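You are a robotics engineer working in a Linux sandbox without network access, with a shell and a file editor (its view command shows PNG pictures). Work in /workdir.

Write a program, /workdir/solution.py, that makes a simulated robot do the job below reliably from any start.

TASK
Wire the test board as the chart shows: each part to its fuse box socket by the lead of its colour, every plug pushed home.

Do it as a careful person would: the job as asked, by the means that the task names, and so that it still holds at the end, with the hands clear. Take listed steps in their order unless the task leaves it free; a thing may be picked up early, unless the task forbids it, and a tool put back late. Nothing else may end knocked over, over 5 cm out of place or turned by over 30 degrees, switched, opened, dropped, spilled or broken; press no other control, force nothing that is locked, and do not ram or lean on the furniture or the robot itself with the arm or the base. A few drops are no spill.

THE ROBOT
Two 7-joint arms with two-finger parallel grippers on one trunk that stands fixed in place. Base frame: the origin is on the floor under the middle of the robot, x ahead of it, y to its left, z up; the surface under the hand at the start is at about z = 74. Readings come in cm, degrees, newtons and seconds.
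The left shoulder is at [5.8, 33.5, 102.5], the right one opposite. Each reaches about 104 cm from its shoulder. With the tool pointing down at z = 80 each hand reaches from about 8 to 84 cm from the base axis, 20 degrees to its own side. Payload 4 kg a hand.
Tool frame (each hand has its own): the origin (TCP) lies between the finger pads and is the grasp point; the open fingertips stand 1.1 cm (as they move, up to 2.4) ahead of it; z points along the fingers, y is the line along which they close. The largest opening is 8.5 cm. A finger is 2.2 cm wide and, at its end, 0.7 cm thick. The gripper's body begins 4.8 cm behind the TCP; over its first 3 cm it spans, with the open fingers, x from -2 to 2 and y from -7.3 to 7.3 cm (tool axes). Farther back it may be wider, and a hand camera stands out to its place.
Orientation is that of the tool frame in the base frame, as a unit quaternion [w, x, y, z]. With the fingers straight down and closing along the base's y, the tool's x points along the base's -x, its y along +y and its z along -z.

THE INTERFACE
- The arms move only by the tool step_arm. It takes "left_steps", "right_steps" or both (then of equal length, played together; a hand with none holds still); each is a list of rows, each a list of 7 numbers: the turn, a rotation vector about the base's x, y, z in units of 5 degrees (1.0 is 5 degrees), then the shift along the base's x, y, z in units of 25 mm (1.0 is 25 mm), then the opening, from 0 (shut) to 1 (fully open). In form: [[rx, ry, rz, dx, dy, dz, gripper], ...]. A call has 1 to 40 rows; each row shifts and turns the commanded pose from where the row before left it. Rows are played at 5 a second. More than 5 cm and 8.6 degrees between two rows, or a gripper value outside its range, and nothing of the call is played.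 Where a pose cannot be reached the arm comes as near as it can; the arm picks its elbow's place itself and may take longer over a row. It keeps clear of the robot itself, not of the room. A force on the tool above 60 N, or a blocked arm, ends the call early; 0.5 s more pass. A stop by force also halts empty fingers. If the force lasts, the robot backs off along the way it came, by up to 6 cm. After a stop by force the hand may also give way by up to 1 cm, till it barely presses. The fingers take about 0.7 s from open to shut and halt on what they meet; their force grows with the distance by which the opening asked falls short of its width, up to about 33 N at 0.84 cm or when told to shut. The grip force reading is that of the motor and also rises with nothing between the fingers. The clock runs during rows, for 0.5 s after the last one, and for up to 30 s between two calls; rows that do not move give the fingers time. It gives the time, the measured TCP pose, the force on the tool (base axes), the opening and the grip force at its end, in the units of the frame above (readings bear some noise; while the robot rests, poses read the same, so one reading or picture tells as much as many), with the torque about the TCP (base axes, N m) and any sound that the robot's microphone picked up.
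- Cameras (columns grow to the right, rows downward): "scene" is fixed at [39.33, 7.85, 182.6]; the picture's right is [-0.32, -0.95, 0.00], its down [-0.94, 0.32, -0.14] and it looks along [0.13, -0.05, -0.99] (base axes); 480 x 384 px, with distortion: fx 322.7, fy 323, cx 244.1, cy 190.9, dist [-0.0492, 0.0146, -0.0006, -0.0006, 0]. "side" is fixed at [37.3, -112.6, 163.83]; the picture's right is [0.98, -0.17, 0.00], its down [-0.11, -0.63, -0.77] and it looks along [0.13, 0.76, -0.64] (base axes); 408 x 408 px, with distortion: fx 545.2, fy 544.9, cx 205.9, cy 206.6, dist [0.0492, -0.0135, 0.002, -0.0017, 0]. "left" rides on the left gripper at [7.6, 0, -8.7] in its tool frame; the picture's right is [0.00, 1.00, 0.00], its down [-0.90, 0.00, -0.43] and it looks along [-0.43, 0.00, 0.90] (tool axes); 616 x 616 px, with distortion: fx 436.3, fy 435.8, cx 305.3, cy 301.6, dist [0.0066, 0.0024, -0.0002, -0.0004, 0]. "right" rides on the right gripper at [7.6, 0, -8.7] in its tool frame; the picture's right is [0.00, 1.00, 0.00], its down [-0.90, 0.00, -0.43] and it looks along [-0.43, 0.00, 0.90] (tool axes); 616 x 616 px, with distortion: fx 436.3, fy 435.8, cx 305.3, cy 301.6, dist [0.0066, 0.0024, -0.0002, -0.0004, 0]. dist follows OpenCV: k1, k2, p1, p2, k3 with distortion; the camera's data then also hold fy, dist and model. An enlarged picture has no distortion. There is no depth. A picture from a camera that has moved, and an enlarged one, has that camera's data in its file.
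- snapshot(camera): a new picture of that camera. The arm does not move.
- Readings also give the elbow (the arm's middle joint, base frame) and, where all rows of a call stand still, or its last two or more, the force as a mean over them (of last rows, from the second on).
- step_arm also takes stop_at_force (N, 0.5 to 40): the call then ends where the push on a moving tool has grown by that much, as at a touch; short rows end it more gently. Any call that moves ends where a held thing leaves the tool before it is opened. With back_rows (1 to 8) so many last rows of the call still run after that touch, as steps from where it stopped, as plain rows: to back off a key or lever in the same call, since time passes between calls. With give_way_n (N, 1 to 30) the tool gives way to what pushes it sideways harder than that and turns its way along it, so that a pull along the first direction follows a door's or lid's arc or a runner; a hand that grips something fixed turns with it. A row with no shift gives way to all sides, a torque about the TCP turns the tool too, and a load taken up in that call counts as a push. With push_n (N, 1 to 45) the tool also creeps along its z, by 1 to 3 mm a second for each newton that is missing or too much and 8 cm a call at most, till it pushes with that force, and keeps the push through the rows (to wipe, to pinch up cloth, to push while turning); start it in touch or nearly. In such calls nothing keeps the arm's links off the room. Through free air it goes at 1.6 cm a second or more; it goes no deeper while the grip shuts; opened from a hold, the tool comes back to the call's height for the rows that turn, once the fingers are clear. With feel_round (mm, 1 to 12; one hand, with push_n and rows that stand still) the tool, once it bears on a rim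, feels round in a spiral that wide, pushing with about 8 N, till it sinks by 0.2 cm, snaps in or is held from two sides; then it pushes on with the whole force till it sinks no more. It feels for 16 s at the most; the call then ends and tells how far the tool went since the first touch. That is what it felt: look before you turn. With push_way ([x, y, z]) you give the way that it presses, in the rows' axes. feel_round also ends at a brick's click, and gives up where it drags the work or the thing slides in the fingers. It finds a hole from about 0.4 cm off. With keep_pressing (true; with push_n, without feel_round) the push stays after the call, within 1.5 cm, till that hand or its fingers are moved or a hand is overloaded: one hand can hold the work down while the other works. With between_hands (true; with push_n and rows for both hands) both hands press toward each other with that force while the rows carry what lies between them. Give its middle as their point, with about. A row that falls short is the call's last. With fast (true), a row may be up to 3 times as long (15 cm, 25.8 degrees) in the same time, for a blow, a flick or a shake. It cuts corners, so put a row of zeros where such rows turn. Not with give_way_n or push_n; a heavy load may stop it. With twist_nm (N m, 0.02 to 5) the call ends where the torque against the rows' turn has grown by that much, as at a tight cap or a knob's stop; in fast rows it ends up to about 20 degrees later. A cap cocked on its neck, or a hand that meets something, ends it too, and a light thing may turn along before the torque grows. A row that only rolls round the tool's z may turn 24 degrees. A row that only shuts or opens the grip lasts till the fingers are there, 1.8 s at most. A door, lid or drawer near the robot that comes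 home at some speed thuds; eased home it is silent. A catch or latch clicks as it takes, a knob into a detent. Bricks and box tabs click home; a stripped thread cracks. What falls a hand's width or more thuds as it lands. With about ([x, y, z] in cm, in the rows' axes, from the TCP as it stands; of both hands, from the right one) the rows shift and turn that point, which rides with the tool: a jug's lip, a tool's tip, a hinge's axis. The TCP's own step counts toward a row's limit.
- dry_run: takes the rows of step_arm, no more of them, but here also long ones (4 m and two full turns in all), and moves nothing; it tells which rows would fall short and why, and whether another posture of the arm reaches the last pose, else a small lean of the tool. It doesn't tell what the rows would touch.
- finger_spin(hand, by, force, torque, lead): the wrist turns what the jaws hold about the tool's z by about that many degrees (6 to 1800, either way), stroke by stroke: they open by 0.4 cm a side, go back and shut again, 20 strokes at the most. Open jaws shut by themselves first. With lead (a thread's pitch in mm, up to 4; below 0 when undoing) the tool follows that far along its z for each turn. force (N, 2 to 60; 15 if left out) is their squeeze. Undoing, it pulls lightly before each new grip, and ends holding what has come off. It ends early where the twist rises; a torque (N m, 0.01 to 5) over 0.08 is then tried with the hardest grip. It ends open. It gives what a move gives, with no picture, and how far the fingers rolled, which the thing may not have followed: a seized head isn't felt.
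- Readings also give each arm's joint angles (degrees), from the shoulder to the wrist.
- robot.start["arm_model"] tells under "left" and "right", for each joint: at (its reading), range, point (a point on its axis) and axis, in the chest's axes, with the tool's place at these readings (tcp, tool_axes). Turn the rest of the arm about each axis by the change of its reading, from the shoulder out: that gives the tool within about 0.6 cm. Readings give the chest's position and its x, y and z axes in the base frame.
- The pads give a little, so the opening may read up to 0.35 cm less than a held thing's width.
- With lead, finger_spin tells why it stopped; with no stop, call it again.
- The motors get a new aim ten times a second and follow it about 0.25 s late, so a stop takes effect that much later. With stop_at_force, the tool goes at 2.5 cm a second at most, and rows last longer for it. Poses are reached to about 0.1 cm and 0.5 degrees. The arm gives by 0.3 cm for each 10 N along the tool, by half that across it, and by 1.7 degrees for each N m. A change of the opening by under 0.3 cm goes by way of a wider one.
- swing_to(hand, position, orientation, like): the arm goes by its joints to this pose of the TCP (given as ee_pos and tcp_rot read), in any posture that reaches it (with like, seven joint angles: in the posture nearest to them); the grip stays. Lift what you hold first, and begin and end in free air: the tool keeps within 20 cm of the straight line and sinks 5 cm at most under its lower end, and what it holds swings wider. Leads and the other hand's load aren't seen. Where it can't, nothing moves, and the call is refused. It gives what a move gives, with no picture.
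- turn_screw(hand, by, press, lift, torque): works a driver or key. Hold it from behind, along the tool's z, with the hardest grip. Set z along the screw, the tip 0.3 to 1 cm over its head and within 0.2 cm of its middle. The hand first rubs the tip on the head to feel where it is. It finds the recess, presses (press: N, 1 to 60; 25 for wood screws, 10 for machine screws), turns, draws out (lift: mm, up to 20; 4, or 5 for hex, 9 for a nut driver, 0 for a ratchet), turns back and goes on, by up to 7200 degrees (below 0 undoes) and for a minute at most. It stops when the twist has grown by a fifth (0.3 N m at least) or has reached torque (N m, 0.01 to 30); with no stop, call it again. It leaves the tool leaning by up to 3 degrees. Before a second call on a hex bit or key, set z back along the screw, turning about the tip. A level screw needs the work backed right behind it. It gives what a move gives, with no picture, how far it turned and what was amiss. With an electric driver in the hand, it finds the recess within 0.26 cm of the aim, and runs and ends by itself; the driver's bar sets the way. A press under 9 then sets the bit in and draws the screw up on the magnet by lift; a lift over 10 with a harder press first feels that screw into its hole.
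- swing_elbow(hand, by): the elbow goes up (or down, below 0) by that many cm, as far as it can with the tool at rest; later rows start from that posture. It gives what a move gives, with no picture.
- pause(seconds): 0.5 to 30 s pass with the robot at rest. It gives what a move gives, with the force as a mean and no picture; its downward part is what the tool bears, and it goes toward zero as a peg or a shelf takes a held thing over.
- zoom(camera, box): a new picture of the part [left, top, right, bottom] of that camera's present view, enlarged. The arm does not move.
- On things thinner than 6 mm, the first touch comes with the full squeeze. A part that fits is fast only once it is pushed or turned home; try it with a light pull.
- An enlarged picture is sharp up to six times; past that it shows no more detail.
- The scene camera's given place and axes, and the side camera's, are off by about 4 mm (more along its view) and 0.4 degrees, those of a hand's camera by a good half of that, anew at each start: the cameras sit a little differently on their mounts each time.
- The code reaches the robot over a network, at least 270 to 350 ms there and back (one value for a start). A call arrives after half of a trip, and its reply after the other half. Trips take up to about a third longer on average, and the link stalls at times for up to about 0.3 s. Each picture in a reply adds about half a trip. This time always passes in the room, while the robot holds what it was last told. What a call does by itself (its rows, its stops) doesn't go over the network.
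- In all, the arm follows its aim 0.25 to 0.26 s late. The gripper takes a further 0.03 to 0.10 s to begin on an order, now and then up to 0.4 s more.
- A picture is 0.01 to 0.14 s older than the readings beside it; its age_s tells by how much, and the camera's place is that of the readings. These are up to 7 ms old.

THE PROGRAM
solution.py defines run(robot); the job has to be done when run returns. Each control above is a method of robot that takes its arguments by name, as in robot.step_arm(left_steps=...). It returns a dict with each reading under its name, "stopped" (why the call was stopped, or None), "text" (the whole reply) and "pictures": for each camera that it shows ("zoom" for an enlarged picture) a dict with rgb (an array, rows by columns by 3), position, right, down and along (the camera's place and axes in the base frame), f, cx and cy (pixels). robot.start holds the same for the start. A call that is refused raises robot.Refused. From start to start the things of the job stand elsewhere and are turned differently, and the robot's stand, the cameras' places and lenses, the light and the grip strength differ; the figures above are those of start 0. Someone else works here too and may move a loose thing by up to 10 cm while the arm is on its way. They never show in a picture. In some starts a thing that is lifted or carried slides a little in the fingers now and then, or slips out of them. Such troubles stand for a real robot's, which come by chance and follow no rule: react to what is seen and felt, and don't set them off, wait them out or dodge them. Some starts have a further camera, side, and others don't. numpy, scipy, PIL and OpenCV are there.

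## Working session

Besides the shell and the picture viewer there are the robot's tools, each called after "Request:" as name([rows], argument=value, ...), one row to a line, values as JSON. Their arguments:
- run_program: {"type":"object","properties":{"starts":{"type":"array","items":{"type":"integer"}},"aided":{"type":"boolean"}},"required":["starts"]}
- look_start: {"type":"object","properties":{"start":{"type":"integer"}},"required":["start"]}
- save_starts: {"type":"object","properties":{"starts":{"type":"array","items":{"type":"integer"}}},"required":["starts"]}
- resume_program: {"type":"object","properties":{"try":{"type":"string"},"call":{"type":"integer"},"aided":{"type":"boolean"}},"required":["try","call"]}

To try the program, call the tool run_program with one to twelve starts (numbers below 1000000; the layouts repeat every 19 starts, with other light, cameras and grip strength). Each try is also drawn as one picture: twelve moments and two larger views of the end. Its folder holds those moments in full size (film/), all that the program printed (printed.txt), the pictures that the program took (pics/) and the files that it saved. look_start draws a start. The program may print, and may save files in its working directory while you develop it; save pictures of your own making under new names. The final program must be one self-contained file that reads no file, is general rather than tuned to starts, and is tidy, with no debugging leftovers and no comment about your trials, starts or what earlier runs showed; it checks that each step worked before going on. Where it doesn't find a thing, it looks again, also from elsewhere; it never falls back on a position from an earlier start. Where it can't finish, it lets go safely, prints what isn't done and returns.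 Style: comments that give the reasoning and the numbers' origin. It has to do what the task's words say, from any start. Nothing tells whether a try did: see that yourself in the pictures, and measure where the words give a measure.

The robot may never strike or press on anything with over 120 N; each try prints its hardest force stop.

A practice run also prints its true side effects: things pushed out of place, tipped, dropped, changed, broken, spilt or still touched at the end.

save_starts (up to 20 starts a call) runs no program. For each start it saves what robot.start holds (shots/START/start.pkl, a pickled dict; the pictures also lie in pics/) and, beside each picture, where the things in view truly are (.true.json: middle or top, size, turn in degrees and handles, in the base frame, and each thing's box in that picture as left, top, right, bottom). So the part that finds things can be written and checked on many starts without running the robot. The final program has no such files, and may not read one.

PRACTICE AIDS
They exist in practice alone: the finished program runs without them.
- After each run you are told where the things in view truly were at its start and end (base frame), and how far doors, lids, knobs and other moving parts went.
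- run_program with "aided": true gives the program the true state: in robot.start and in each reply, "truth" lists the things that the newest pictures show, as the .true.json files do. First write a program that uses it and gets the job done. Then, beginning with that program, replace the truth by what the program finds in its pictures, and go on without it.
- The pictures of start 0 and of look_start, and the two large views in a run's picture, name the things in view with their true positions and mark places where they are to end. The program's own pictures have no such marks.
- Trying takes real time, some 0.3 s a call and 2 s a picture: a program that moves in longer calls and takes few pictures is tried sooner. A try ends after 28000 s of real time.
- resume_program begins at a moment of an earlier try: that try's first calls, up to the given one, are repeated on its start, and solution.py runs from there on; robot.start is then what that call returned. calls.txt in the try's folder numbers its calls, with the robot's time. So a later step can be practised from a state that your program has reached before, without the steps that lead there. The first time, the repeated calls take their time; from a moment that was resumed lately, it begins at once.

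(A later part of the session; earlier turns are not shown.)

```bash
cd /workdir && ls && wc -l src/* && cat src/10_head.py src/20_view.py
```

```text
__pycache__
dev
pics
runs
shots
solution.py
src
src_v1
src_v2
start0
v
   89 src/10_head.py
   83 src/20_view.py
  194 src/30_arm.py
  219 src/40_rig.py
  243 src/50_survey.py
  213 src/60_leads.py
   92 src/70_grips.py
  547 src/80_job.py
 1680 total
"""Wire the test board as its chart shows.

The sockets face up and the plugs lie flat, so each plug is taken slantwise
from its cable side: a quarter turn then stands it pin down with the hand
still above it and the hand camera looking at the pin.

Lengths are in cm, angles in radians unless a name or comment says degrees.
"""
import collections
import contextlib
import itertools

import cv2
import numpy as np
from scipy.optimize import least_squares, linear_sum_assignment
from scipy.spatial.transform import Rotation

HANDS = ("left", "right")
SIDE = {"left": 1.0, "right": -1.0}
OTHER = {"left": "right", "right": "left"}
UP = np.array([0.0, 0.0, 1.0])
TABLE_Z = 74.0      # the task's figure; the survey of the board refines it
FULL_OPEN = 8.5     # the task's largest opening
# A hand camera's place and axes (right, down, along) in the tool frame: the
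# task's figures, with one more digit from the pictures' camera data.
CAMERA_AT = np.array([7.57, 0.0, -8.68])
CAMERA_AXES = np.array([[0.0, 1.0, 0.0], [-0.9024, 0.0, -0.4309], [-0.4309, 0.0, 0.9024]])

# A plug, measured in enlarged hand pictures. Its place is the middle of its body.
BODY_LENGTH, BODY_RADIUS = 2.7, 0.65
EDGE = 0.12         # the rounding of the body's edges
PIN_LENGTH = 0.9
BOOT_LENGTH, BOOT_RADII = 0.9, (0.40, 0.27)
CABLE_RADIUS = 0.175
TIP_AHEAD = BODY_LENGTH / 2 + PIN_LENGTH
BOOT_BEHIND = BODY_LENGTH / 2 + BOOT_LENGTH
# There are 30.5 cm of cable from boot to boot; its two end bends use up the rest.
TETHER = 26.0
LEAD_LENGTH = 30.5 + 2 * (TIP_AHEAD + BOOT_BEHIND)

# The board, triangulated from hand pictures. Its own frame starts on the table
# under the middle fuse socket; x runs to the parts, y to the left.
FUSE_TOP, TERMINAL_TOP, PLATE_TOP = 3.6, 3.0, 0.4
SOCKETS = np.array([[0.0, 4.0 * k, FUSE_TOP] for k in (2, 1, 0, -1, -2)]
                   + [[8.6, 12.5 * k, TERMINAL_TOP] for k in (2, 1, 0, -1, -2)])
FUSES, TERMINALS = range(5), range(5, 10)
RING_RADIUS, HOLE_RADIUS = 0.38, 0.34
# Boxes are (x0, x1, y0, y1, top).
PLATE = (-4.9, 24.4, -32.3, 32.3, PLATE_TOP)
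FUSE_BOX = (-3.7, 1.7, -10.4, 10.4, FUSE_TOP)
FUSE_LUGS = (-2.2, 0.6, -12.8, 12.8, 0.8)
BLOCKS = [(5.3, 9.9, y - 4.1, y + 4.1, TERMINAL_TOP) for y in SOCKETS[5:, 1]]
PARTS = (14.5, 26.0, -32.3, 32.3, 14.0)     # as tall as the headlamp throughout
CHART_ZONE = (24.5, 60.0, -45.0, 45.0, 28.0)
TABLE_AREA = (-25.0, 50.0, -65.0, 65.0)

# Hue bands in degrees, after the table has been balanced to grey; the limits
# lie midway between the colours of the leads.
HUES = {"red": (-25, 13), "orange": (13, 38), "yellow": (38, 75),
        "green": (105, 165), "blue": (207, 245)}


class Failed(Exception):
    """A step did not work; the caller may look again and try anew."""


def unit(v):
    v = np.asarray(v, float)
    return v / np.maximum(np.linalg.norm(v, axis=-1, keepdims=True), 1e-9)


def turn(axis, angle):
    return Rotation.from_rotvec(unit(axis) * angle).as_matrix()


def heading(angle):
    return np.array([np.cos(angle), np.sin(angle), 0.0])


def angle_between(a, b):
    """The angle of the turn that takes frame a to frame b (also for stacks)."""
    return np.arccos(np.clip(((a * b).sum((-1, -2)) - 1) / 2, -1, 1))


def grid(xs, ys, z):
    x, y = np.meshgrid(xs, ys, indexing="ij")
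    return np.stack([x, y, np.full_like(x, z)], -1)


# ---------------------------------------------------------------- pictures

class View:
    """A picture with its camera, corrected by that camera's calibration.

    fix holds the camera's turn and shift on its mount, then the shift of its
    given place in the base frame.
    """

    def __init__(self, picture, fix=np.zeros(9), gains=np.ones(3)):
        self.picture, self.gains = picture, gains
        self.rgb = np.asarray(picture["rgb"])
        axes = np.array([picture[k] for k in ("right", "down", "along")], float)
        place = np.asarray(picture["position"], float) - fix[6:]
        self.place = place + fix[3:6] @ axes
        self.axes = Rotation.from_rotvec(fix[:3]).as_matrix() @ axes
        # For a hand camera this is the tool's pose, with less noise than its reading.
        frame = Rotation.from_matrix(axes.T @ CAMERA_AXES).as_matrix()
        self.tool = place - frame @ CAMERA_AT, frame
        self.focal = np.array([picture["f"], picture.get("fy", picture["f"])], float)
        # The camera data put a pixel's middle at half-integers, arrays at integers.
        self.centre = np.array([picture["cx"], picture["cy"]], float) - 0.5
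        self.dist = np.asarray(picture.get("dist", np.zeros(5)), float)
        self.hidden = np.zeros(self.rgb.shape[:2], np.uint8)   # covered by the hand itself
        self._colours = None

    def project(self, points):
        local = (np.asarray(points, float) - self.place) @ self.axes.T
        depth = np.maximum(local[..., 2], 0.1)
        x, y = np.clip(local[..., 0] / depth, -3, 3), np.clip(local[..., 1] / depth, -3, 3)
        k1, k2, p1, p2, k3 = self.dist
        r2 = x * x + y * y
        radial = 1 + r2 * (k1 + r2 * (k2 + r2 * k3))
        return np.stack([x * radial + 2 * p1 * x * y + p2 * (r2 + 2 * x * x),
                         y * radial + p1 * (r2 + 2 * y * y) + 2 * p2 * x * y],
                        -1) * self.focal + self.centre

    def rays(self, pixels):
        flat = (np.asarray(pixels, float).reshape(-1, 1, 2) - self.centre) / self.focal
        ideal = cv2.undistortPoints(flat, np.eye(3), self.dist).reshape(-1, 2)
        return unit(np.c_[ideal, np.ones(len(ideal))] @ self.axes)

    def on_level(self, pixels, z):
        rays = self.rays(pixels)
        return self.place + rays * ((z - self.place[2]) / np.minimum(rays[:, 2], -1e-3))[:, None]

    def sample(self, image, points, border=0):
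        """The values of an image of this view at a 2-D array of points in space."""
        uv = self.project(points).astype(np.float32)
        return cv2.remap(image, uv[..., 0], uv[..., 1], cv2.INTER_LINEAR,
                         borderMode=cv2.BORDER_CONSTANT, borderValue=border)

    def sees(self, points):
        points = np.asarray(points, float)
        rows = points.reshape(1, -1, 3) if points.ndim < 3 else points
        return self.sample(self.hidden, rows, 255).reshape(points.shape[:-1]) == 0

    def hide(self, solids):
        """Mark what lies behind these convex solids (arrays of corners) as unseen."""
        for corners in solids:
            if ((corners - self.place) @ self.axes[2]).min() > 1:
                outline = cv2.convexHull(self.project(corners).round().astype(np.int32))
                cv2.fillConvexPoly(self.hidden, outline, 255)
        margin = 2 * int(self.focal[0] * 0.02) + 1     # 0.25 cm at the fingers' distance
        self.hidden = cv2.dilate(self.hidden, np.ones((margin, margin), np.uint8))

    def grey(self):
        return self.rgb.astype(np.float32).mean(2)

    def colours(self):
        """For each lead colour, how surely (0 to 1) each pixel shows it."""
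        if self._colours is None:
            rgb = cv2.GaussianBlur(self.rgb.astype(np.float32), (0, 0), 0.6)
            rgb *= self.gains.astype(np.float32)
            hue = (cv2.cvtColor(rgb / 255, cv2.COLOR_RGB2HSV)[..., 0] + 60) % 360 - 60
            # Adding 15 grey levels keeps the grain of black things from counting as colour.
            saturation = (rgb.max(2) - rgb.min(2)) / (rgb.max(2) + 15)
            vivid = np.clip((saturation - 0.22) / 0.28, 0, 1) * (self.hidden == 0)
            self._colours = {name: (vivid * ((hue >= low) & (hue < high))).astype(np.float32)
                             for name, (low, high) in HUES.items()}
        return self._colours
```

```bash
cd /workdir && cat src/30_arm.py src/40_rig.py
```

```text
# ---------------------------------------------------------------- the robot's shape

def euler_zyz(frames, sign):
    """The z-y-z angles of a stack of frames, with the middle angle of the given sign."""
    return np.stack([np.arctan2(sign * frames[:, 1, 2], sign * frames[:, 0, 2]),
                     sign * np.arccos(np.clip(frames[:, 2, 2], -1, 1)),
                     np.arctan2(sign * frames[:, 2, 1], -sign * frames[:, 2, 0])], 1)


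class Arm:
    """The kinematics of one arm, from the model that the start gives."""

    def __init__(self, start, hand):
        model = start["arm_model"][hand]
        chest, axes = np.array(start["chest position"]), np.array(start["chest axes"])
        self.side = SIDE[hand]
        self.at, self.limits = np.radians(model["at"]), np.radians(model["range"])
        self.points = np.array(model["point"]) @ axes + chest
        self.axes = unit(np.array(model["axis"]) @ axes)
        self.tcp = np.array(model["tcp"]) @ axes + chest
        self.tool = (np.array(model["tool_axes"]) @ axes).T
        # With all joints at zero the arm stands upright, its axes along z and y in turn.
        tcp, tool, points, spin = (v[0] for v in self.forward(np.zeros((1, 7))))
        self.signs = np.sign(spin[:, 1] + spin[:, 2])
        self.upright_tool = tool
        self.shoulder = np.r_[points[0, :2], points[1, 2]]
        self.lengths = np.diff([points[1, 2], points[3, 2], points[5, 2], tcp[2]])

    def forward(self, q):
        """For rows of joint angles: the TCP, the tool frame, the joints' points and axes."""
        frame, shift = np.tile(np.eye(3), (len(q), 1, 1)), np.zeros((len(q), 3))
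        points, axes = np.empty((2, len(q), 7, 3))
        for i in range(7):
            points[:, i], axes[:, i] = frame @ self.points[i] + shift, frame @ self.axes[i]
            cross = np.cross(np.eye(3), self.axes[i])
            angle = (q[:, i] - self.at[i])[:, None, None]
            frame = frame @ (np.eye(3) + np.sin(angle) * cross + (1 - np.cos(angle)) * cross @ cross)
            shift = points[:, i] - frame @ self.points[i]
        return frame @ self.tcp + shift, frame @ self.tool, points, axes

    def settle(self, q, place, frame=None):
        """Change rows of joint angles the least to put the TCP (and the tool frame) right."""
        for _ in range(8):
            tcp, tool, points, axes = self.forward(q)
            error, jacobian = (place - tcp) / 30, np.cross(axes, tcp[:, None] - points) / 30
            if frame is None:
                jacobian[:, 4:] *= 0.3      # leave the wrist, and so the tool's turn, nearly alone
            else:
                twist = Rotation.from_matrix(frame @ tool.transpose(0, 2, 1)).as_rotvec()
                error, jacobian = np.c_[error, twist], np.concatenate([jacobian, axes], 2)
            gram = jacobian.transpose(0, 2, 1) @ jacobian + 2e-3 * np.eye(error.shape[1])
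            step = (jacobian @ np.linalg.solve(gram, error[..., None]))[..., 0]
            if frame is None:
                step[:, 4:] *= 0.3
            q = q + np.clip(step, -0.3, 0.3)
        return q

    def strain(self, q):
        """How awkward rows of joint angles are; infinite where they will not do."""
        room = np.degrees(np.minimum(q - self.limits[:, 0], self.limits[:, 1] - q))
        elbow = self.forward(q)[2][:, 3]
        outward = elbow[:, 1] * self.side
        cost = (np.clip(1 - room / 30, 0, None) ** 2).sum(1) * 3
        # A straight wrist or an upright upper arm makes small tool moves into large joint moves.
        cost += 3 * np.clip(1 - np.abs(np.degrees(q[:, 5])) / 25, 0, None) ** 2
        cost += 3 * np.clip(1 - np.abs(np.degrees(q[:, 1])) / 15, 0, None) ** 2
        # The elbow stays up, off the other arm's side and off the room's side wall.
        cost += (np.clip(118 - elbow[:, 2], 0, None) / 15) ** 2
        cost += (np.clip(30 - outward, 0, None) / 16) ** 2 + (np.clip(outward - 58, 0, None) / 8) ** 2
        return np.where((room.min(1) < 5) | (elbow[:, 2] < 96) | (outward < -6), np.inf, cost)

    def postures(self, place, frame):
        """Usable joint angles for a tool pose, over the elbow's circle and both wrist flips."""
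        upper, fore, hand = self.lengths
        reach = place - hand * frame[:, 2] - self.shoulder
        span = np.linalg.norm(reach)
        along = (upper ** 2 - fore ** 2 + span ** 2) / (2 * span)
        if span > upper + fore - 1 or abs(along) >= upper:
            return np.empty((0, 7)), np.empty(0)
        across = unit(np.cross(UP, reach))
        swivel = np.radians(np.arange(-96, 97, 8))[:, None]
        out = np.cos(swivel) * np.cross(reach / span, across) + np.sin(swivel) * across
        elbow = along * reach / span + np.sqrt(upper ** 2 - along ** 2) * out
        first, second = elbow / upper, (reach - elbow) / fore
        hinge = self.signs[3] * unit(np.cross(first, second))
        bend = self.signs[3] * np.arccos(np.clip((first * second).sum(1), -1, 1))
        shoulder = euler_zyz(np.stack([np.cross(hinge, first), hinge, first], 2), self.signs[1])
        forearm = np.stack([np.cross(hinge, second), hinge, second], 2)
        wrist = forearm.transpose(0, 2, 1) @ frame @ self.upright_tool.T
        q = np.vstack([np.c_[shoulder, bend, euler_zyz(wrist, sign)] for sign in (1, -1)])
        q = self.settle(q * self.signs, place, frame)    # takes up the links' 1 cm side offsets
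        cost = self.strain(q)
        good = np.isfinite(cost) & (np.linalg.norm(self.forward(q)[0] - place, axis=1) < 0.2)
        return q[good], cost[good]


def fingertip_ahead(opening):
    """The fingertips ride on a circle: 1.1 cm ahead of the TCP when open, 2.4 when shut."""
    return np.sqrt(7.6 ** 2 - (opening / 2) ** 2) - 5.2


def gripper_solids(opening):
    """The gripper as convex solids in the tool frame, from pictures by the other hand.

    Returns the two fingers' solids and those of the rest.
    """
    def solid(*sections):
        return np.array([[x, y, z] for z, xs, ys in sections for x in xs for y in ys], float)

    tip, half = fingertip_ahead(opening), opening / 2
    fingers, rest = [], []
    for s in (1, -1):
        fingers.append(solid((tip, (-1.1, 1.1), (s * half, s * (half + 0.7))),
                             (tip - 3.8, (-1.1, 1.1), (s * half, s * (half + 0.7)))))
        fingers.append(solid((tip - 0.3, (-0.7, 0.7), (s * half, s * (half + 1.1))),
                             (tip - 3.8, (-0.9, 0.9), (s * half, s * (half + 1.7)))))
        rest.append(solid((tip - 3.7, (-1.4, 1.4), (s * half, s * (half + 1.9))),
                          (tip - 5.2, (-1.8, 1.8), (s * half, s * (half + 2.7)))))
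        rest.append(solid((tip - 5.2, (-1.4, 1.4), (s * half, s * (half + 2.7))),
                          (-7.8, (-1.4, 1.4), (s * 0.7, s * 7.3))))
    rest.append(solid((-6.0, (-2.0, 2.0), (-3.0, 3.0)), (-11.0, (-3.3, 3.3), (-4.0, 4.0))))
    rest.append(solid((-8.4, (-5.5, -2.0), (-2.0, 2.0)), (-14.0, (-5.5, -2.0), (-2.0, 2.0))))
    camera = [[x, y, z] for x, z in ((6.4, -9.4), (9.1, -8.3), (10.3, -10.8), (7.6, -12.0))
              for y in (-1.5, 1.5)]
    rest.append(np.array(camera))
    rest.append(solid((-14.0, (0.0, 8.0), (-4.7, 4.7)), (-18.0, (0.0, 8.0), (-4.7, 4.7))))
    return fingers, rest


def outline_points(solids):
    """The corners of solids and the points halfway between any two corners of each."""
    return np.unique(np.vstack([((s[:, None] + s[None]) / 2).reshape(-1, 3) for s in solids]), axis=0)


class Board:
    """Where the board stands, and what there is to keep clear of."""

    def __init__(self, x, y, table_z, yaw):
        self.origin, self.yaw = np.array([x, y, table_z]), yaw
        self.frame = turn(UP, yaw)
        self.sockets = self.to_base(SOCKETS)
        self.filled = {}        # socket number -> colour of the plug that stands in it

    def to_base(self, points):
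        return np.asarray(points, float) @ self.frame.T + self.origin

    def to_board(self, points):
        return (np.asarray(points, float) - self.origin) @ self.frame

    def seated(self, socket, rise=0.0):
        """A plug that is home in a socket, or short of that by rise."""
        return Plug(self.sockets[socket] + UP * (BODY_LENGTH / 2 + rise), -UP)

    def floor(self, points):
        """The height of what a loose plug would rest on at these points."""
        x, y, _ = np.moveaxis(self.to_board(points), -1, 0)
        tops = [top * ((x > x0) & (x < x1) & (y > y0) & (y < y1))
                for x0, x1, y0, y1, top in [PLATE, FUSE_LUGS, FUSE_BOX] + BLOCKS]
        return self.origin[2] + np.max(tops, axis=0)

    def arches(self):
        """Boxes round the cables of the standing plugs, which are stiff enough to stand in the air."""
        for colour in set(self.filled.values()):
            ends = SOCKETS[[k for k in self.filled if self.filled[k] == colour]]
            low, high = ends.min(0) - 3, ends.max(0) + 3
            span = np.linalg.norm(ends[0] - ends[-1]) if len(ends) == 2 else TETHER
            yield low[0], high[0], low[1], high[1], FUSE_TOP + BODY_LENGTH + BOOT_LENGTH + 14 - 0.35 * span

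    def clearance(self, points, but=None, table=True, arches=False):
        """The distance from points to the nearest fixed thing or standing plug."""
        boxes = [FUSE_BOX, FUSE_LUGS, PARTS, CHART_ZONE] + BLOCKS + (list(self.arches()) if arches else [])
        for k in self.filled:
            if k != but:
                x, y, z = SOCKETS[k]
                boxes.append((x - BODY_RADIUS, x + BODY_RADIUS, y - BODY_RADIUS, y + BODY_RADIUS,
                              z + BODY_LENGTH + BOOT_LENGTH + 1.0))
        x, y, z = np.moveaxis(self.to_board(points), -1, 0)
        nearest = z - PLATE_TOP if table else np.full(z.shape, np.inf)
        for x0, x1, y0, y1, top in boxes:
            gaps = np.stack([np.maximum(x0 - x, x - x1), np.maximum(y0 - y, y - y1), z - top])
            outside = np.sqrt((np.maximum(gaps, 0) ** 2).sum(0))
            nearest = np.minimum(nearest, outside + np.minimum(gaps.max(0), 0))
        return nearest


def arm_spheres(arm, q):
    """Middles of spheres, 5 cm in radius, that cover the arm from shoulder to gripper."""
    tcp, _, points, _ = arm.forward(q)
    links = ((points[:, 1], points[:, 3], np.linspace(0.2, 1, 5)),
             (points[:, 3], points[:, 5], np.linspace(0.2, 1, 5)),
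             (points[:, 5], tcp, np.linspace(0.14, 0.55, 4)))
    return np.concatenate([a[:, None] + (b - a)[:, None] * s[:, None] for a, b, s in links], 1)


# ---------------------------------------------------------------- moving

class Rig:
    """The robot, with its readings, camera calibration and checked moves."""

    def __init__(self, robot):
        self.robot, self.state = robot, robot.start
        self.arms = {h: Arm(robot.start, h) for h in HANDS}
        self.aim = {h: self.pose(h) for h in HANDS}     # rows start from the commanded pose
        self.grip = {h: 1.0 for h in HANDS}
        self.fix, self.gains = {}, {}
        self.board = None
        self.heard = ""         # all sounds so far

    def call(self, name, **arguments):
        reply = getattr(self.robot, name)(**arguments)
        self.state = {**self.state, **reply}
        self.heard += str(reply.get("heard", ""))
        return reply

    def pose(self, hand):
        w, x, y, z = self.state[hand + "_tcp_rot"]
        return np.array(self.state[hand + "_ee_pos"], float), Rotation.from_quat([x, y, z, w]).as_matrix()

    def joints(self, hand):
        return np.radians(self.state[hand + "_joint angles"])

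    def opening(self, hand):
        return float(self.state[hand + "_grip_width"])

    # -- pictures

    def view_of(self, camera, picture):
        view = View(picture, self.fix.get(camera, np.zeros(9)), self.gains.get(camera, np.ones(3)))
        if camera in HANDS:
            place, frame = view.tool
            fingers, rest = gripper_solids(min(self.opening(camera), FULL_OPEN))
            view.hide([solid @ frame.T + place for solid in fingers + rest[:5]])
        return view

    def look(self, camera):
        return self.view_of(camera, self.call("snapshot", camera=camera)["pictures"][camera])

    def enlarge(self, camera, middle, size):
        """An enlarged square of the camera's view, kept within the picture."""
        height, width = self.robot.start["pictures"][camera]["rgb"].shape[:2]
        left, top = np.clip(np.asarray(middle) - size / 2, 0, [width - size, height - size])
        box = [int(left), int(top), int(left) + int(size), int(top) + int(size)]
        return self.view_of(camera, self.call("zoom", camera=camera, box=box)["pictures"]["zoom"])

    def camera_pose(self, target, distance, azimuth, slant):
        """The tool pose from which the hand's camera looks at target, toward the azimuth
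        and slanted from the vertical (both in degrees)."""
        azimuth, slant = np.radians([azimuth, slant])
        right = np.cross(UP, heading(azimuth))
        # Aiming 10 degrees past the target keeps it in the half that the fingers leave free.
        sight, along = (heading(azimuth) * np.sin(a) - UP * np.cos(a) for a in (slant, slant + 0.175))
        frame = np.array([right, np.cross(along, right), along]).T @ CAMERA_AXES
        return target - distance * sight - frame @ CAMERA_AT, frame

    def look_from(self, hand, target, stands):
        """A picture of target from the first (distance, azimuth, slant) that is within reach."""
        for stand in stands:
            try:
                self.go(hand, *self.camera_pose(target, *stand))
                return self.look(hand)
            except Failed:
                continue
        raise Failed(f"the {hand} hand reaches no place to look from")

    # -- short, straight moves

    def step(self, hand, place=None, frame=None, opening=None, pace=3.0, rest=0, **options):
        """Move the aim in a straight line, pace cm a row; returns why it stopped, or None."""
        old_place, old_frame = self.aim[hand]
        place = old_place if place is None else np.asarray(place, float)
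        frame = old_frame if frame is None else frame
        if opening is not None:
            self.grip[hand] = float(np.clip(opening / FULL_OPEN, 0, 1))
        twist = np.degrees(Rotation.from_matrix(frame @ old_frame.T).as_rotvec())
        count = int(np.clip(np.ceil(max(np.linalg.norm(place - old_place) / pace,
                                        np.linalg.norm(twist) / 6)), 1, 40 - rest))
        row = np.r_[twist / 5, (place - old_place) / 2.5] / count     # the rows' units
        rows = [row.tolist() + [self.grip[hand]]] * count + [[0.0] * 6 + [self.grip[hand]]] * rest
        try:
            reply = self.call("step_arm", **{hand + "_steps": rows}, **options)
        except self.robot.Refused as refusal:
            raise Failed(f"a move was refused: {refusal}") from None
        stopped = reply["stopped"] or next((str(v) for k, v in reply.items() if "out of reach" in k), None)
        self.aim[hand] = self.pose(hand) if stopped else (place, frame)
        return stopped

    def glide(self, hand, *pose, **options):
        """A straight move that has to get there."""
        stopped = self.step(hand, *pose, **options)
        if stopped:
            raise Failed(f"a move was stopped: {stopped}")

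    # -- long moves, planned in joint angles

    def room_along(self, hand, q, arches=False):
        """How far the arm keeps from everything else at rows of joint angles."""
        arm, other = self.arms[hand], OTHER[hand]
        tcp, tool, _, _ = arm.forward(q)
        fingers, rest = gripper_solids(min(self.opening(hand), FULL_OPEN))
        corners = np.vstack(fingers + rest) @ tool.transpose(0, 2, 1) + tcp[:, None]
        spheres = arm_spheres(arm, q)
        if self.board is None:      # until the board is found, keep over its tallest part
            room = np.minimum(corners[..., 2].min(1), spheres[..., 2].min(1) - 5) - TABLE_Z - PARTS[4]
        else:
            room = np.minimum(self.board.clearance(corners, arches=arches).min(1),
                              self.board.clearance(spheres, arches=arches).min(1) - 7)
        theirs = arm_spheres(self.arms[other], self.joints(other)[None])[0]
        theirs = np.vstack([theirs, self.pose(other)[0]])
        mine = np.concatenate([spheres, tcp[:, None]], 1)
        apart = np.linalg.norm(mine[:, :, None] - theirs, axis=3).min((1, 2))
        # The trunk's shelf reaches to x = 19 below the shoulders.
        trunk = np.maximum(corners[..., 0] - 21, corners[..., 2] - 104).min(1)
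        return np.min([room, apart - 17, trunk], axis=0)

    def route(self, hand, goal, through=None, start=None, arches=False):
        """Joint angles along a clear way to the goal, or None.

        The joints move evenly, and are then bent so that the TCP passes through
        the given points or, lacking these, over an arch just high enough.
        """
        arm = self.arms[hand]
        start = self.joints(hand) if start is None else start
        share = np.linspace(0, 1, 33)
        even = start + share[:, None] * (goal - start)
        ends = arm.forward(even[[0, -1]])[0]
        if through is None:
            line = ends[0] + share[:, None] * (ends[1] - ends[0])
            tracks = [None] + [line + UP * rise * np.sin(np.pi * share)[:, None] ** 0.6
                               for rise in (0, 7, 14, 22)]
        else:
            knots = np.vstack([ends[0], *through, ends[1]])
            gone = np.r_[0, np.cumsum(np.linalg.norm(np.diff(knots, axis=0), axis=1) + 0.01)]
            tracks = [np.stack([np.interp(share * gone[-1], gone, v) for v in knots.T], 1)]
        # Near its ends a way need keep no more room than the ends themselves have.
        at_ends = self.room_along(hand, even[[0, -1]], arches)
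        wanted = np.minimum(3.0, np.minimum(at_ends[0] - 0.5 + 25 * share,
                                            at_ends[1] - 0.5 + 25 * (1 - share)))
        for track in tracks:
            q = even if track is None else arm.settle(even, track)
            tcp = arm.forward(q)[0]
            if track is not None and np.linalg.norm(tcp - track, axis=1).max() > 1:
                continue
            within = ((q > arm.limits[:, 0] + 0.03) & (q < arm.limits[:, 1] - 0.03))[1:].all()
            smooth = np.abs(np.diff(q, axis=0)).max() < 0.3
            if (within and smooth and np.abs(tcp[:, 1]).max() < 68
                    and (self.room_along(hand, q, arches) >= wanted).all()):
                return q
        return None

    def swing(self, hand, q, place, frame):
        """Swing to a pose in the posture q; returns False if the robot refuses."""
        x, y, z, w = Rotation.from_matrix(frame).as_quat()
        try:
            reply = self.call("swing_to", hand=hand, position=place.tolist(),
                              orientation=[w, x, y, z], like=np.degrees(q).tolist())
        except self.robot.Refused:
            return False
        self.aim[hand] = self.pose(hand) if reply["stopped"] else (place, frame)
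        if reply["stopped"]:
            raise Failed(f"a swing was stopped: {reply['stopped']}")
        return True

    def follow(self, hand, way, pose, slack=2.0):
        """Swing along a route in the fewest legs that keep the TCP within slack of it."""
        arm, last = self.arms[hand], len(way) - 1
        tcp, tool = arm.forward(way)[:2]
        here, longest = 0, last
        while here < last:
            for there in range(min(last, here + longest), here, -1):
                share = np.linspace(0, 1, there - here + 1)[:, None]
                leg = arm.forward(way[here] + share * (way[there] - way[here]))[0]
                chord = tcp[here] + share * (tcp[there] - tcp[here])
                # swing_to itself allows 20 cm off the chord and 5 cm under its lower end.
                if (np.linalg.norm(leg - tcp[here:there + 1], axis=1).max() < slack
                        and np.linalg.norm(leg - chord, axis=1).max() < 16
                        and leg[:, 2].min() > chord[:, 2].min() - 3.5):
                    break
            goal = pose if there == last else (tcp[there], tool[there])
            if not self.swing(hand, way[there], *goal):
                note('refused', here, there, np.degrees(way[here]).round(), np.degrees(way[there]).round(), goal[0])
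                if there - here > 4:
                    longest = (there - here) // 2
                    continue
                self.glide(hand, *goal)     # so short a leg is as good as straight
            here, longest = there, last

    def go(self, hand, place, frame, like=None, thrift=0.5):
        """Bring the empty hand to a pose, in an easy posture (or one like the given).

        thrift is what a radian of joint travel counts against the posture's strain.
        """
        options, cost = self.arms[hand].postures(place, frame)
        if like is None:
            cost = cost + thrift * np.linalg.norm(options - self.joints(hand), axis=1)
        else:
            cost = np.linalg.norm(options - like, axis=1)
        goals = [goal for goal in options[np.argsort(cost)[:12 if like is None else 2]]
                 if self.room_along(hand, goal[None])[0] > 0.5]
        for arches, goal in itertools.product((True, False), goals):
            way = self.route(hand, goal, arches=arches)
            if way is not None:
                return self.follow(hand, way, (place, frame))
        raise Failed(f"no clear way for the {hand} hand")

    def park(self, hand):
        """Up and out to the hand's own side, clear of the other arm's work."""
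        place = np.array([34.0, 56.0 * SIDE[hand], 114.0])
        if np.linalg.norm(self.pose(hand)[0] - place) > 3:
            # Turned a little, so that the last joint is well inside its range.
            frame = turn(UP, np.radians(50) * SIDE[hand]) @ np.diag([-1.0, 1.0, -1.0])
            self.go(hand, place, frame, thrift=0.1)
```

```bash
cd /workdir && cat src/60_leads.py src/70_grips.py
```

```text
# ---------------------------------------------------------------- leads and plugs

class Plug:
    """Where a plug is: the middle of its body and the direction of its pin."""

    def __init__(self, place, axis):
        self.place, self.axis = np.asarray(place, float), unit(axis)
        self.tip = self.place + TIP_AHEAD * self.axis
        self.tail = self.place - BOOT_BEHIND * self.axis

    def carried(self, place, frame):
        """From the frame of a tool with this pose to the base frame."""
        return Plug(frame @ self.place + place, frame @ self.axis)

    def held(self, place, frame):
        """From the base frame to that of a tool with this pose."""
        return Plug((self.place - place) @ frame, self.axis @ frame)

    def turned_solid(self, *profile):
        """The corners of a round solid about the axis, given as (place along it, radius)."""
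        across = unit(np.cross(self.axis, np.eye(3)[np.abs(self.axis).argmin()]))
        angles = np.linspace(0, 2 * np.pi, 24, endpoint=False)[:, None]
        ring = np.cos(angles) * across + np.sin(angles) * np.cross(self.axis, across)
        return np.vstack([self.place + along * self.axis + radius * ring for along, radius in profile])

    def solids(self):
        """The coloured parts: the body and the boot."""
        half, r = BODY_LENGTH / 2, BODY_RADIUS
        return [self.turned_solid((half, r - EDGE), (half - EDGE, r), (EDGE - half, r), (-half, r - EDGE)),
                self.turned_solid((-half, BOOT_RADII[0]), (-BOOT_BEHIND, BOOT_RADII[1]))]


def outside(view, pixels, solids):
    """How many pixels each of these lies outside the solids' outline (below 0: inside)."""
    distances = []
    for corners in solids:
        uv = view.project(corners)
        hull = uv[cv2.convexHull(uv.astype(np.float32), returnPoints=False)[:, 0]]
        normals = unit((np.roll(hull, -1, 0) - hull) @ [[0, -1], [1, 0]])
        distances.append((pixels @ normals.T - (hull * normals).sum(1)).max(1))
    return np.min(distances, axis=0)


class Outline:
    """The pixels round a plug in one view, to compare with the outline of a pose."""

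    def __init__(self, view, colour, plug, margin=0.6):
        self.view = view
        self.scale = view.focal[0] / ((plug.place - view.place) @ view.axes[2])     # pixels per cm
        uv = view.project(np.vstack(plug.solids()))
        low = np.maximum(uv.min(0) - margin * self.scale, 0).astype(int)
        high = np.minimum(uv.max(0) + margin * self.scale, view.rgb.shape[1::-1]).astype(int)
        stride = max(1, int(self.scale / 16))
        pixels = np.mgrid[low[0]:max(low[0], high[0]):stride,
                          low[1]:max(low[1], high[1]):stride].reshape(2, -1).T
        at = pixels[:, 1], pixels[:, 0]
        others = sum(sureness for name, sureness in view.colours().items() if name != colour)
        cable = plug.turned_solid((0.1 - BOOT_BEHIND, 0.3), (-BOOT_BEHIND - 1.5, 1.0))
        # What the hand, another lead or the plug's own cable covers says nothing either way.
        telling = ((outside(view, pixels, plug.solids()) < margin * self.scale) & (view.hidden[at] == 0)
                   & (others[at] < 0.3) & (outside(view, pixels, [cable]) > 0))
        self.pixels, self.seen = pixels[telling], view.colours()[colour][at][telling]
        self.area = (stride / self.scale) ** 2      # cm^2 for each pixel

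    def misses(self, plug, swell):
        """swell is how many cm blur and glare make the coloured patch larger all round."""
        gap = outside(self.view, self.pixels, plug.solids()) / self.scale - swell
        model = 0.5 - 0.5 * np.tanh(gap / max(0.05, 0.9 / self.scale))
        return (model - self.seen) * np.sqrt(self.area)

    def agreement(self, plug):
        """The coloured area inside the outline less that round it, as a share of a whole plug's."""
        gap = outside(self.view, self.pixels, plug.solids()) / self.scale
        return (self.seen[gap < 0].sum() - 0.5 * self.seen[gap > 0.15].sum()) * self.area / 4.0


def fit_plug(views, colour, guess, floor):
    """The pose whose outline fits a loose plug best in these views, and its worst agreement."""
    def pose(v):
        return Plug(v[:3], heading(v[3]) * np.cos(v[4]) + UP * np.sin(v[4]))

    def afloat(v):
        """How far the body is over the floor, level or with its tail lifted by the cable."""
        return v[2] - floor - (EDGE + (BODY_RADIUS - EDGE) * np.cos(v[4])
                               + (BODY_LENGTH / 2 - EDGE) * abs(np.sin(v[4])))

    def misses(v):
        return np.concatenate([np.r_[afloat(v), v[4:]] / doubt]
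                              + [outline.misses(pose(v), swell) / 0.05 for outline, swell in zip(outlines, v[5:])])

    # One picture tells no height, so then the plug is taken to lie level on what is under it.
    doubt = np.r_[(0.15, 0.08) if len(views) == 1 else (0.75, 0.6), [0.05] * len(views)]
    v = np.r_[guess.place, np.arctan2(guess.axis[1], guess.axis[0]), np.arcsin(guess.axis[2]), [0.0] * len(views)]
    for margin in (0.8, 0.4):
        outlines = [Outline(view, colour, pose(v), margin) for view in views]
        v = least_squares(misses, v, x_scale=0.1, max_nfev=8, ftol=1e-3).x
        if len(views) > 1 and afloat(v) < CABLE_RADIUS:
            v[2] -= afloat(v)   # no cable fits under it, so it rests on the floor
            doubt[0] = 0.01
    return pose(v), min(outline.agreement(pose(v)) for outline in outlines)


class LeadMap:
    """The leads as seen from above, in the board's frame, on whatever they lie on."""

    CELL = 0.125
    XS, YS = np.arange(TABLE_AREA[0], PARTS[0], CELL), np.arange(-62, 62, CELL)

    def __init__(self, views, board, height=CABLE_RADIUS):
        self.height = height
        self.points = board.to_base(grid(self.XS, self.YS, 0.0))
        self.points[..., 2] = board.floor(self.points) + height
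        self.masks = {}
        for colour in HUES:
            mask = np.max([view.sample(view.colours()[colour], self.points) for view in views], axis=0) > 0.45
            # Specks arise where two leads meet and their colours mix.
            _, labels, stats, _ = cv2.connectedComponentsWithStats(mask.astype(np.uint8))
            self.masks[colour] = mask & (stats[:, 4] * self.CELL ** 2 > 0.4)[labels]

    def thick_spots(self, colour):
        """Rough poses of the patches of a colour that are too thick to be cable."""
        # Closing fills the glint that runs along a plug.
        mask = cv2.morphologyEx(self.masks[colour].astype(np.uint8), cv2.MORPH_CLOSE, np.ones((3, 3), np.uint8))
        depth = cv2.distanceTransform(mask, cv2.DIST_L2, 5) * self.CELL
        count, labels = cv2.connectedComponents((depth > 0.7 * BODY_RADIUS).astype(np.uint8))
        for i in range(1, count):
            core = self.points[labels == i]
            if 0.25 < len(core) * self.CELL ** 2 < 5:
                yield core.mean(0), np.linalg.eigh(np.cov(core.T))[1][:, 2]

    def lying_on(self, colour):
        """The other leads that hide a stretch of this one, and so lie on top of it."""
        count, labels = cv2.connectedComponents(self.masks[colour].astype(np.uint8))
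        pieces = [cv2.dilate((labels == i).astype(np.uint8), np.ones((5, 5), np.uint8)) > 0
                  for i in range(1, count)]
        return {other for other, mask in self.masks.items()
                if other != colour and sum((piece & mask).any() for piece in pieces) > 1}

    def room(self, colours, points):
        """How far these points of the board's frame lie from the leads of these colours."""
        others = np.any([mask & (name in colours) for name, mask in self.masks.items()], axis=0)
        distance = cv2.distanceTransform((~others).astype(np.uint8), cv2.DIST_L2, 5) * self.CELL
        return distance[np.searchsorted(self.XS[:-1], points[..., 0]), np.searchsorted(self.YS[:-1], points[..., 1])]

    def in_the_way(self, place, frame, opening, colour, spare):
        """The area of leads that the fingers would meet at this pose or in shutting.

        The lead to be gripped does not count within spare cm of the fingers' middle.
        """
        area = 0.0
        for name, mask in self.masks.items():
            thick = cv2.morphologyEx(mask.astype(np.uint8), cv2.MORPH_OPEN, np.ones((7, 7), np.uint8))[mask] > 0
            tops = self.points[mask] + np.outer(np.where(thick, 2 * BODY_RADIUS, 2 * CABLE_RADIUS) - self.height, UP)
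            x, y, z = ((tops - place) @ frame).T
            hit = (np.abs(x) < 1.2) & (z < fingertip_ahead(0)) & (np.abs(y) < opening / 2 + 1.1)
            area += (hit & ((name != colour) | (np.abs(y) > spare))).sum() * self.CELL ** 2
        return area


def spot_plugs(view, colour, board):
    """The loose plugs of a colour that a view shows whole."""
    standing = [board.seated(k).solids() for k, filled in board.filled.items() if filled == colour]
    found = []
    for place, along in LeadMap([view], board, BODY_RADIUS).thick_spots(colour):
        if any(outside(view, view.project(place[None]), solids)[0] < 0 for solids in standing):
            continue
        floor = place[2] - BODY_RADIUS
        # The boot, which is coloured, tells the plug's tail from its bare pin.
        plug, agreement = max((fit_plug([view], colour, Plug(place, s * along * [1, 1, 0]), floor) for s in (1, -1)),
                              key=lambda fit: fit[1])
        if agreement > 0.6 and view.sees(np.array([plug.tip, plug.tail])).all():
            found.append((agreement, plug))
    return [plug for _, plug in sorted(found, key=lambda pair: -pair[0])]


def slide_in_hand(view, colour, held):
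    """How far an enlarged hand picture shows a held plug (tool frame) to have slid along itself.

    Also returns how well the picture then agrees with a plug's outline.
    """
    def pose(slide):
        return Plug(held.place + slide * held.axis, held.axis).carried(*view.tool)

    # The pads mirror the plug, so only the lane between them counts.
    lane = np.array([[x, y, z] for x, z in ((6, 9), (-7, -3)) for y in (-0.5, 0.5)])
    view.hidden[:] = 255
    cv2.fillConvexPoly(view.hidden, cv2.convexHull(
        view.project(lane @ view.tool[1].T + view.tool[0]).round().astype(np.int32)), 0)
    outline = Outline(view, colour, pose(0.0), margin=1.5)
    slide = min(np.arange(-1.5, 1.51, 0.05), key=lambda s: (outline.misses(pose(s), 0.0) ** 2).sum())
    return slide, outline.agreement(pose(slide))


def cable_over(view, socket, plug):
    """The area of cable that a view shows between a socket and the face of a plug that hovers over it."""
    pixels = np.mgrid[0:view.rgb.shape[1]:4, 0:view.rgb.shape[0]:4].reshape(2, -1).T
    scale = view.focal[0] / ((socket - view.place) @ view.axes[2])
    gap = Plug(socket, UP).turned_solid((0.0, BODY_RADIUS + 0.25), (PIN_LENGTH + 0.3, BODY_RADIUS + 0.25))
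    # The bare pin mirrors the plug, and the plug may sit a little lower than it is thought to.
    own = [plug.turned_solid((TIP_AHEAD, 0.25), (0.0, 0.25)),
           plug.turned_solid((BODY_LENGTH / 2 + 0.25, BODY_RADIUS + 0.1), (0.0, BODY_RADIUS + 0.1))]
    columns, rows = pixels[(outside(view, pixels, [gap]) < 0) & (outside(view, pixels, own) > 0)].T
    return (sum(view.colours().values())[rows, columns] > 0.6).sum() * (4 / scale) ** 2


def rise_in_socket(view, colour, board, socket):
    """How far a view shows a standing plug to be short of home, and how well it shows the plug."""
    outline = Outline(view, colour, board.seated(socket, PIN_LENGTH / 2), margin=0.8)
    rise = min(np.arange(-0.3, PIN_LENGTH + 0.3, 0.05),
               key=lambda r: (outline.misses(board.seated(socket, r), 0.0) ** 2).sum())
    return rise, outline.agreement(board.seated(socket, rise))


# ---------------------------------------------------------------- grips

# The fingers lean this far from the vertical on a lying plug. Any more and the
# gripper's back meets the table; any less and the camera meets the board once
# the plug is stood up.
LEAN = np.radians(55)
AJAR = 2.6          # the opening round a plug: 0.65 cm to spare on each side
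PAD_WIDTH = 2.2
FACE_GAP = 0.55     # from a held plug's face back to the fingertips: a cable fits under them at a socket
ROOM = 0.5          # the least that the hand keeps from fixed things and standing plugs
HAND_POINTS = [outline_points(solids) for solids in gripper_solids(AJAR)]


def slant_grip(plug, floor):
    """The tool pose that takes a plug slantwise from its cable side."""
    over = unit(UP - plug.axis * plug.axis[2])
    x, z = plug.axis * np.cos(LEAN) + over * np.sin(LEAN), plug.axis * np.sin(LEAN) - over * np.cos(LEAN)
    # The fingertips' one corner all but touches the table; their other stays behind the body's face.
    corner = (plug.place + plug.axis * (BODY_LENGTH / 2 - FACE_GAP - PAD_WIDTH * np.cos(LEAN))
              - over * (BODY_RADIUS - 0.1))
    corner[2] = max(corner[2], floor + 0.1)
    return corner + x * PAD_WIDTH / 2 - z * fingertip_ahead(2 * BODY_RADIUS), np.c_[x, np.cross(z, x), z]


LEVEL_PLUG = Plug(UP * BODY_RADIUS, heading(0))
IN_SLANT_GRIP = LEVEL_PLUG.held(*slant_grip(LEVEL_PLUG, 0.0))


def upright_grip(plug, tips, sense):
    """The tool pose that pinches a plug from above, with the fingertips at the height tips.

    The camera is on the pin's side for sense 1, and on the cable's for -1.
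    """
    x = sense * unit(plug.axis * [1, 1, 0])
    return np.r_[plug.place[:2], tips + fingertip_ahead(2 * BODY_RADIUS)], np.c_[x, np.cross(-UP, x), -UP]


def tool_pose(held, plug, across):
    """The tool pose that makes a held plug into this one, the fingers closing along across."""
    def axes(axis, side):
        return np.c_[axis, side, np.cross(axis, side)]

    frame = axes(plug.axis, across) @ axes(held.axis, [0.0, 1.0, 0.0]).T
    return plug.place - frame @ held.place, frame


def pose_to_lay(held, plug):
    """The tool pose that lays a held plug down as this one, with the hand above it."""
    return min((tool_pose(held, plug, s * np.cross(UP, plug.axis)) for s in (1, -1)),
               key=lambda pose: pose[1][2, 2])


def hand_room(board, place, frame, but=None, floor=True):
    """How far the gripper, ajar at this pose, is from fixed things and standing plugs.

    The fingers may come 0.3 cm closer than the rest, and down to the table.
    """
    fingers, rest = (points @ frame.T + place for points in HAND_POINTS)
    return min(board.clearance(fingers, but, table=False).min() + 0.3, board.clearance(rest, but, floor).min())


def entries(board, held, socket):
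    """The tool poses, each with its cost, that have a held plug home in a socket."""
    poses = []
    for azimuth in board.yaw + np.radians(np.arange(-90, 91, 15)):
        place, frame = tool_pose(held, board.seated(socket), np.cross(UP, heading(azimuth)))
        room = hand_room(board, place, frame, socket)
        # Standing plugs carry arches of cable, which the hand had better leave alone too.
        body = HAND_POINTS[1] @ frame.T + place
        crowding = sum(max(0.0, 5 - np.linalg.norm(body - board.sockets[k] - UP * 6, axis=1).min())
                       for k in board.filled if k != socket)
        if room > ROOM:
            poses.append((place, frame, 0.3 * crowding + 4 * max(0.0, 0.8 - room)))
    return poses


def postures_over(arm, poses, height):
    """An arm's postures at a height over any of these poses: rows of (which, cost, joint angles)."""
    rows = [np.empty((0, 9))]
    for which, (place, frame, extra) in enumerate(poses):
        q, cost = arm.postures(place + UP * height, frame)
        if len(q):
            cost = cost + extra + arm.strain(arm.settle(q, place, frame))
            rows.append(np.c_[np.full(len(q), which), cost, q][np.isfinite(cost)])
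    return np.vstack(rows)


def travel(start, goals):
    """What it costs to go between postures; the wrist's joints count most, as they wave the plug."""
    return np.linalg.norm((goals - start) * [0.4, 0.4, 0.4, 0.4, 0.6, 0.6, 0.5], axis=-1) ** 1.5
```

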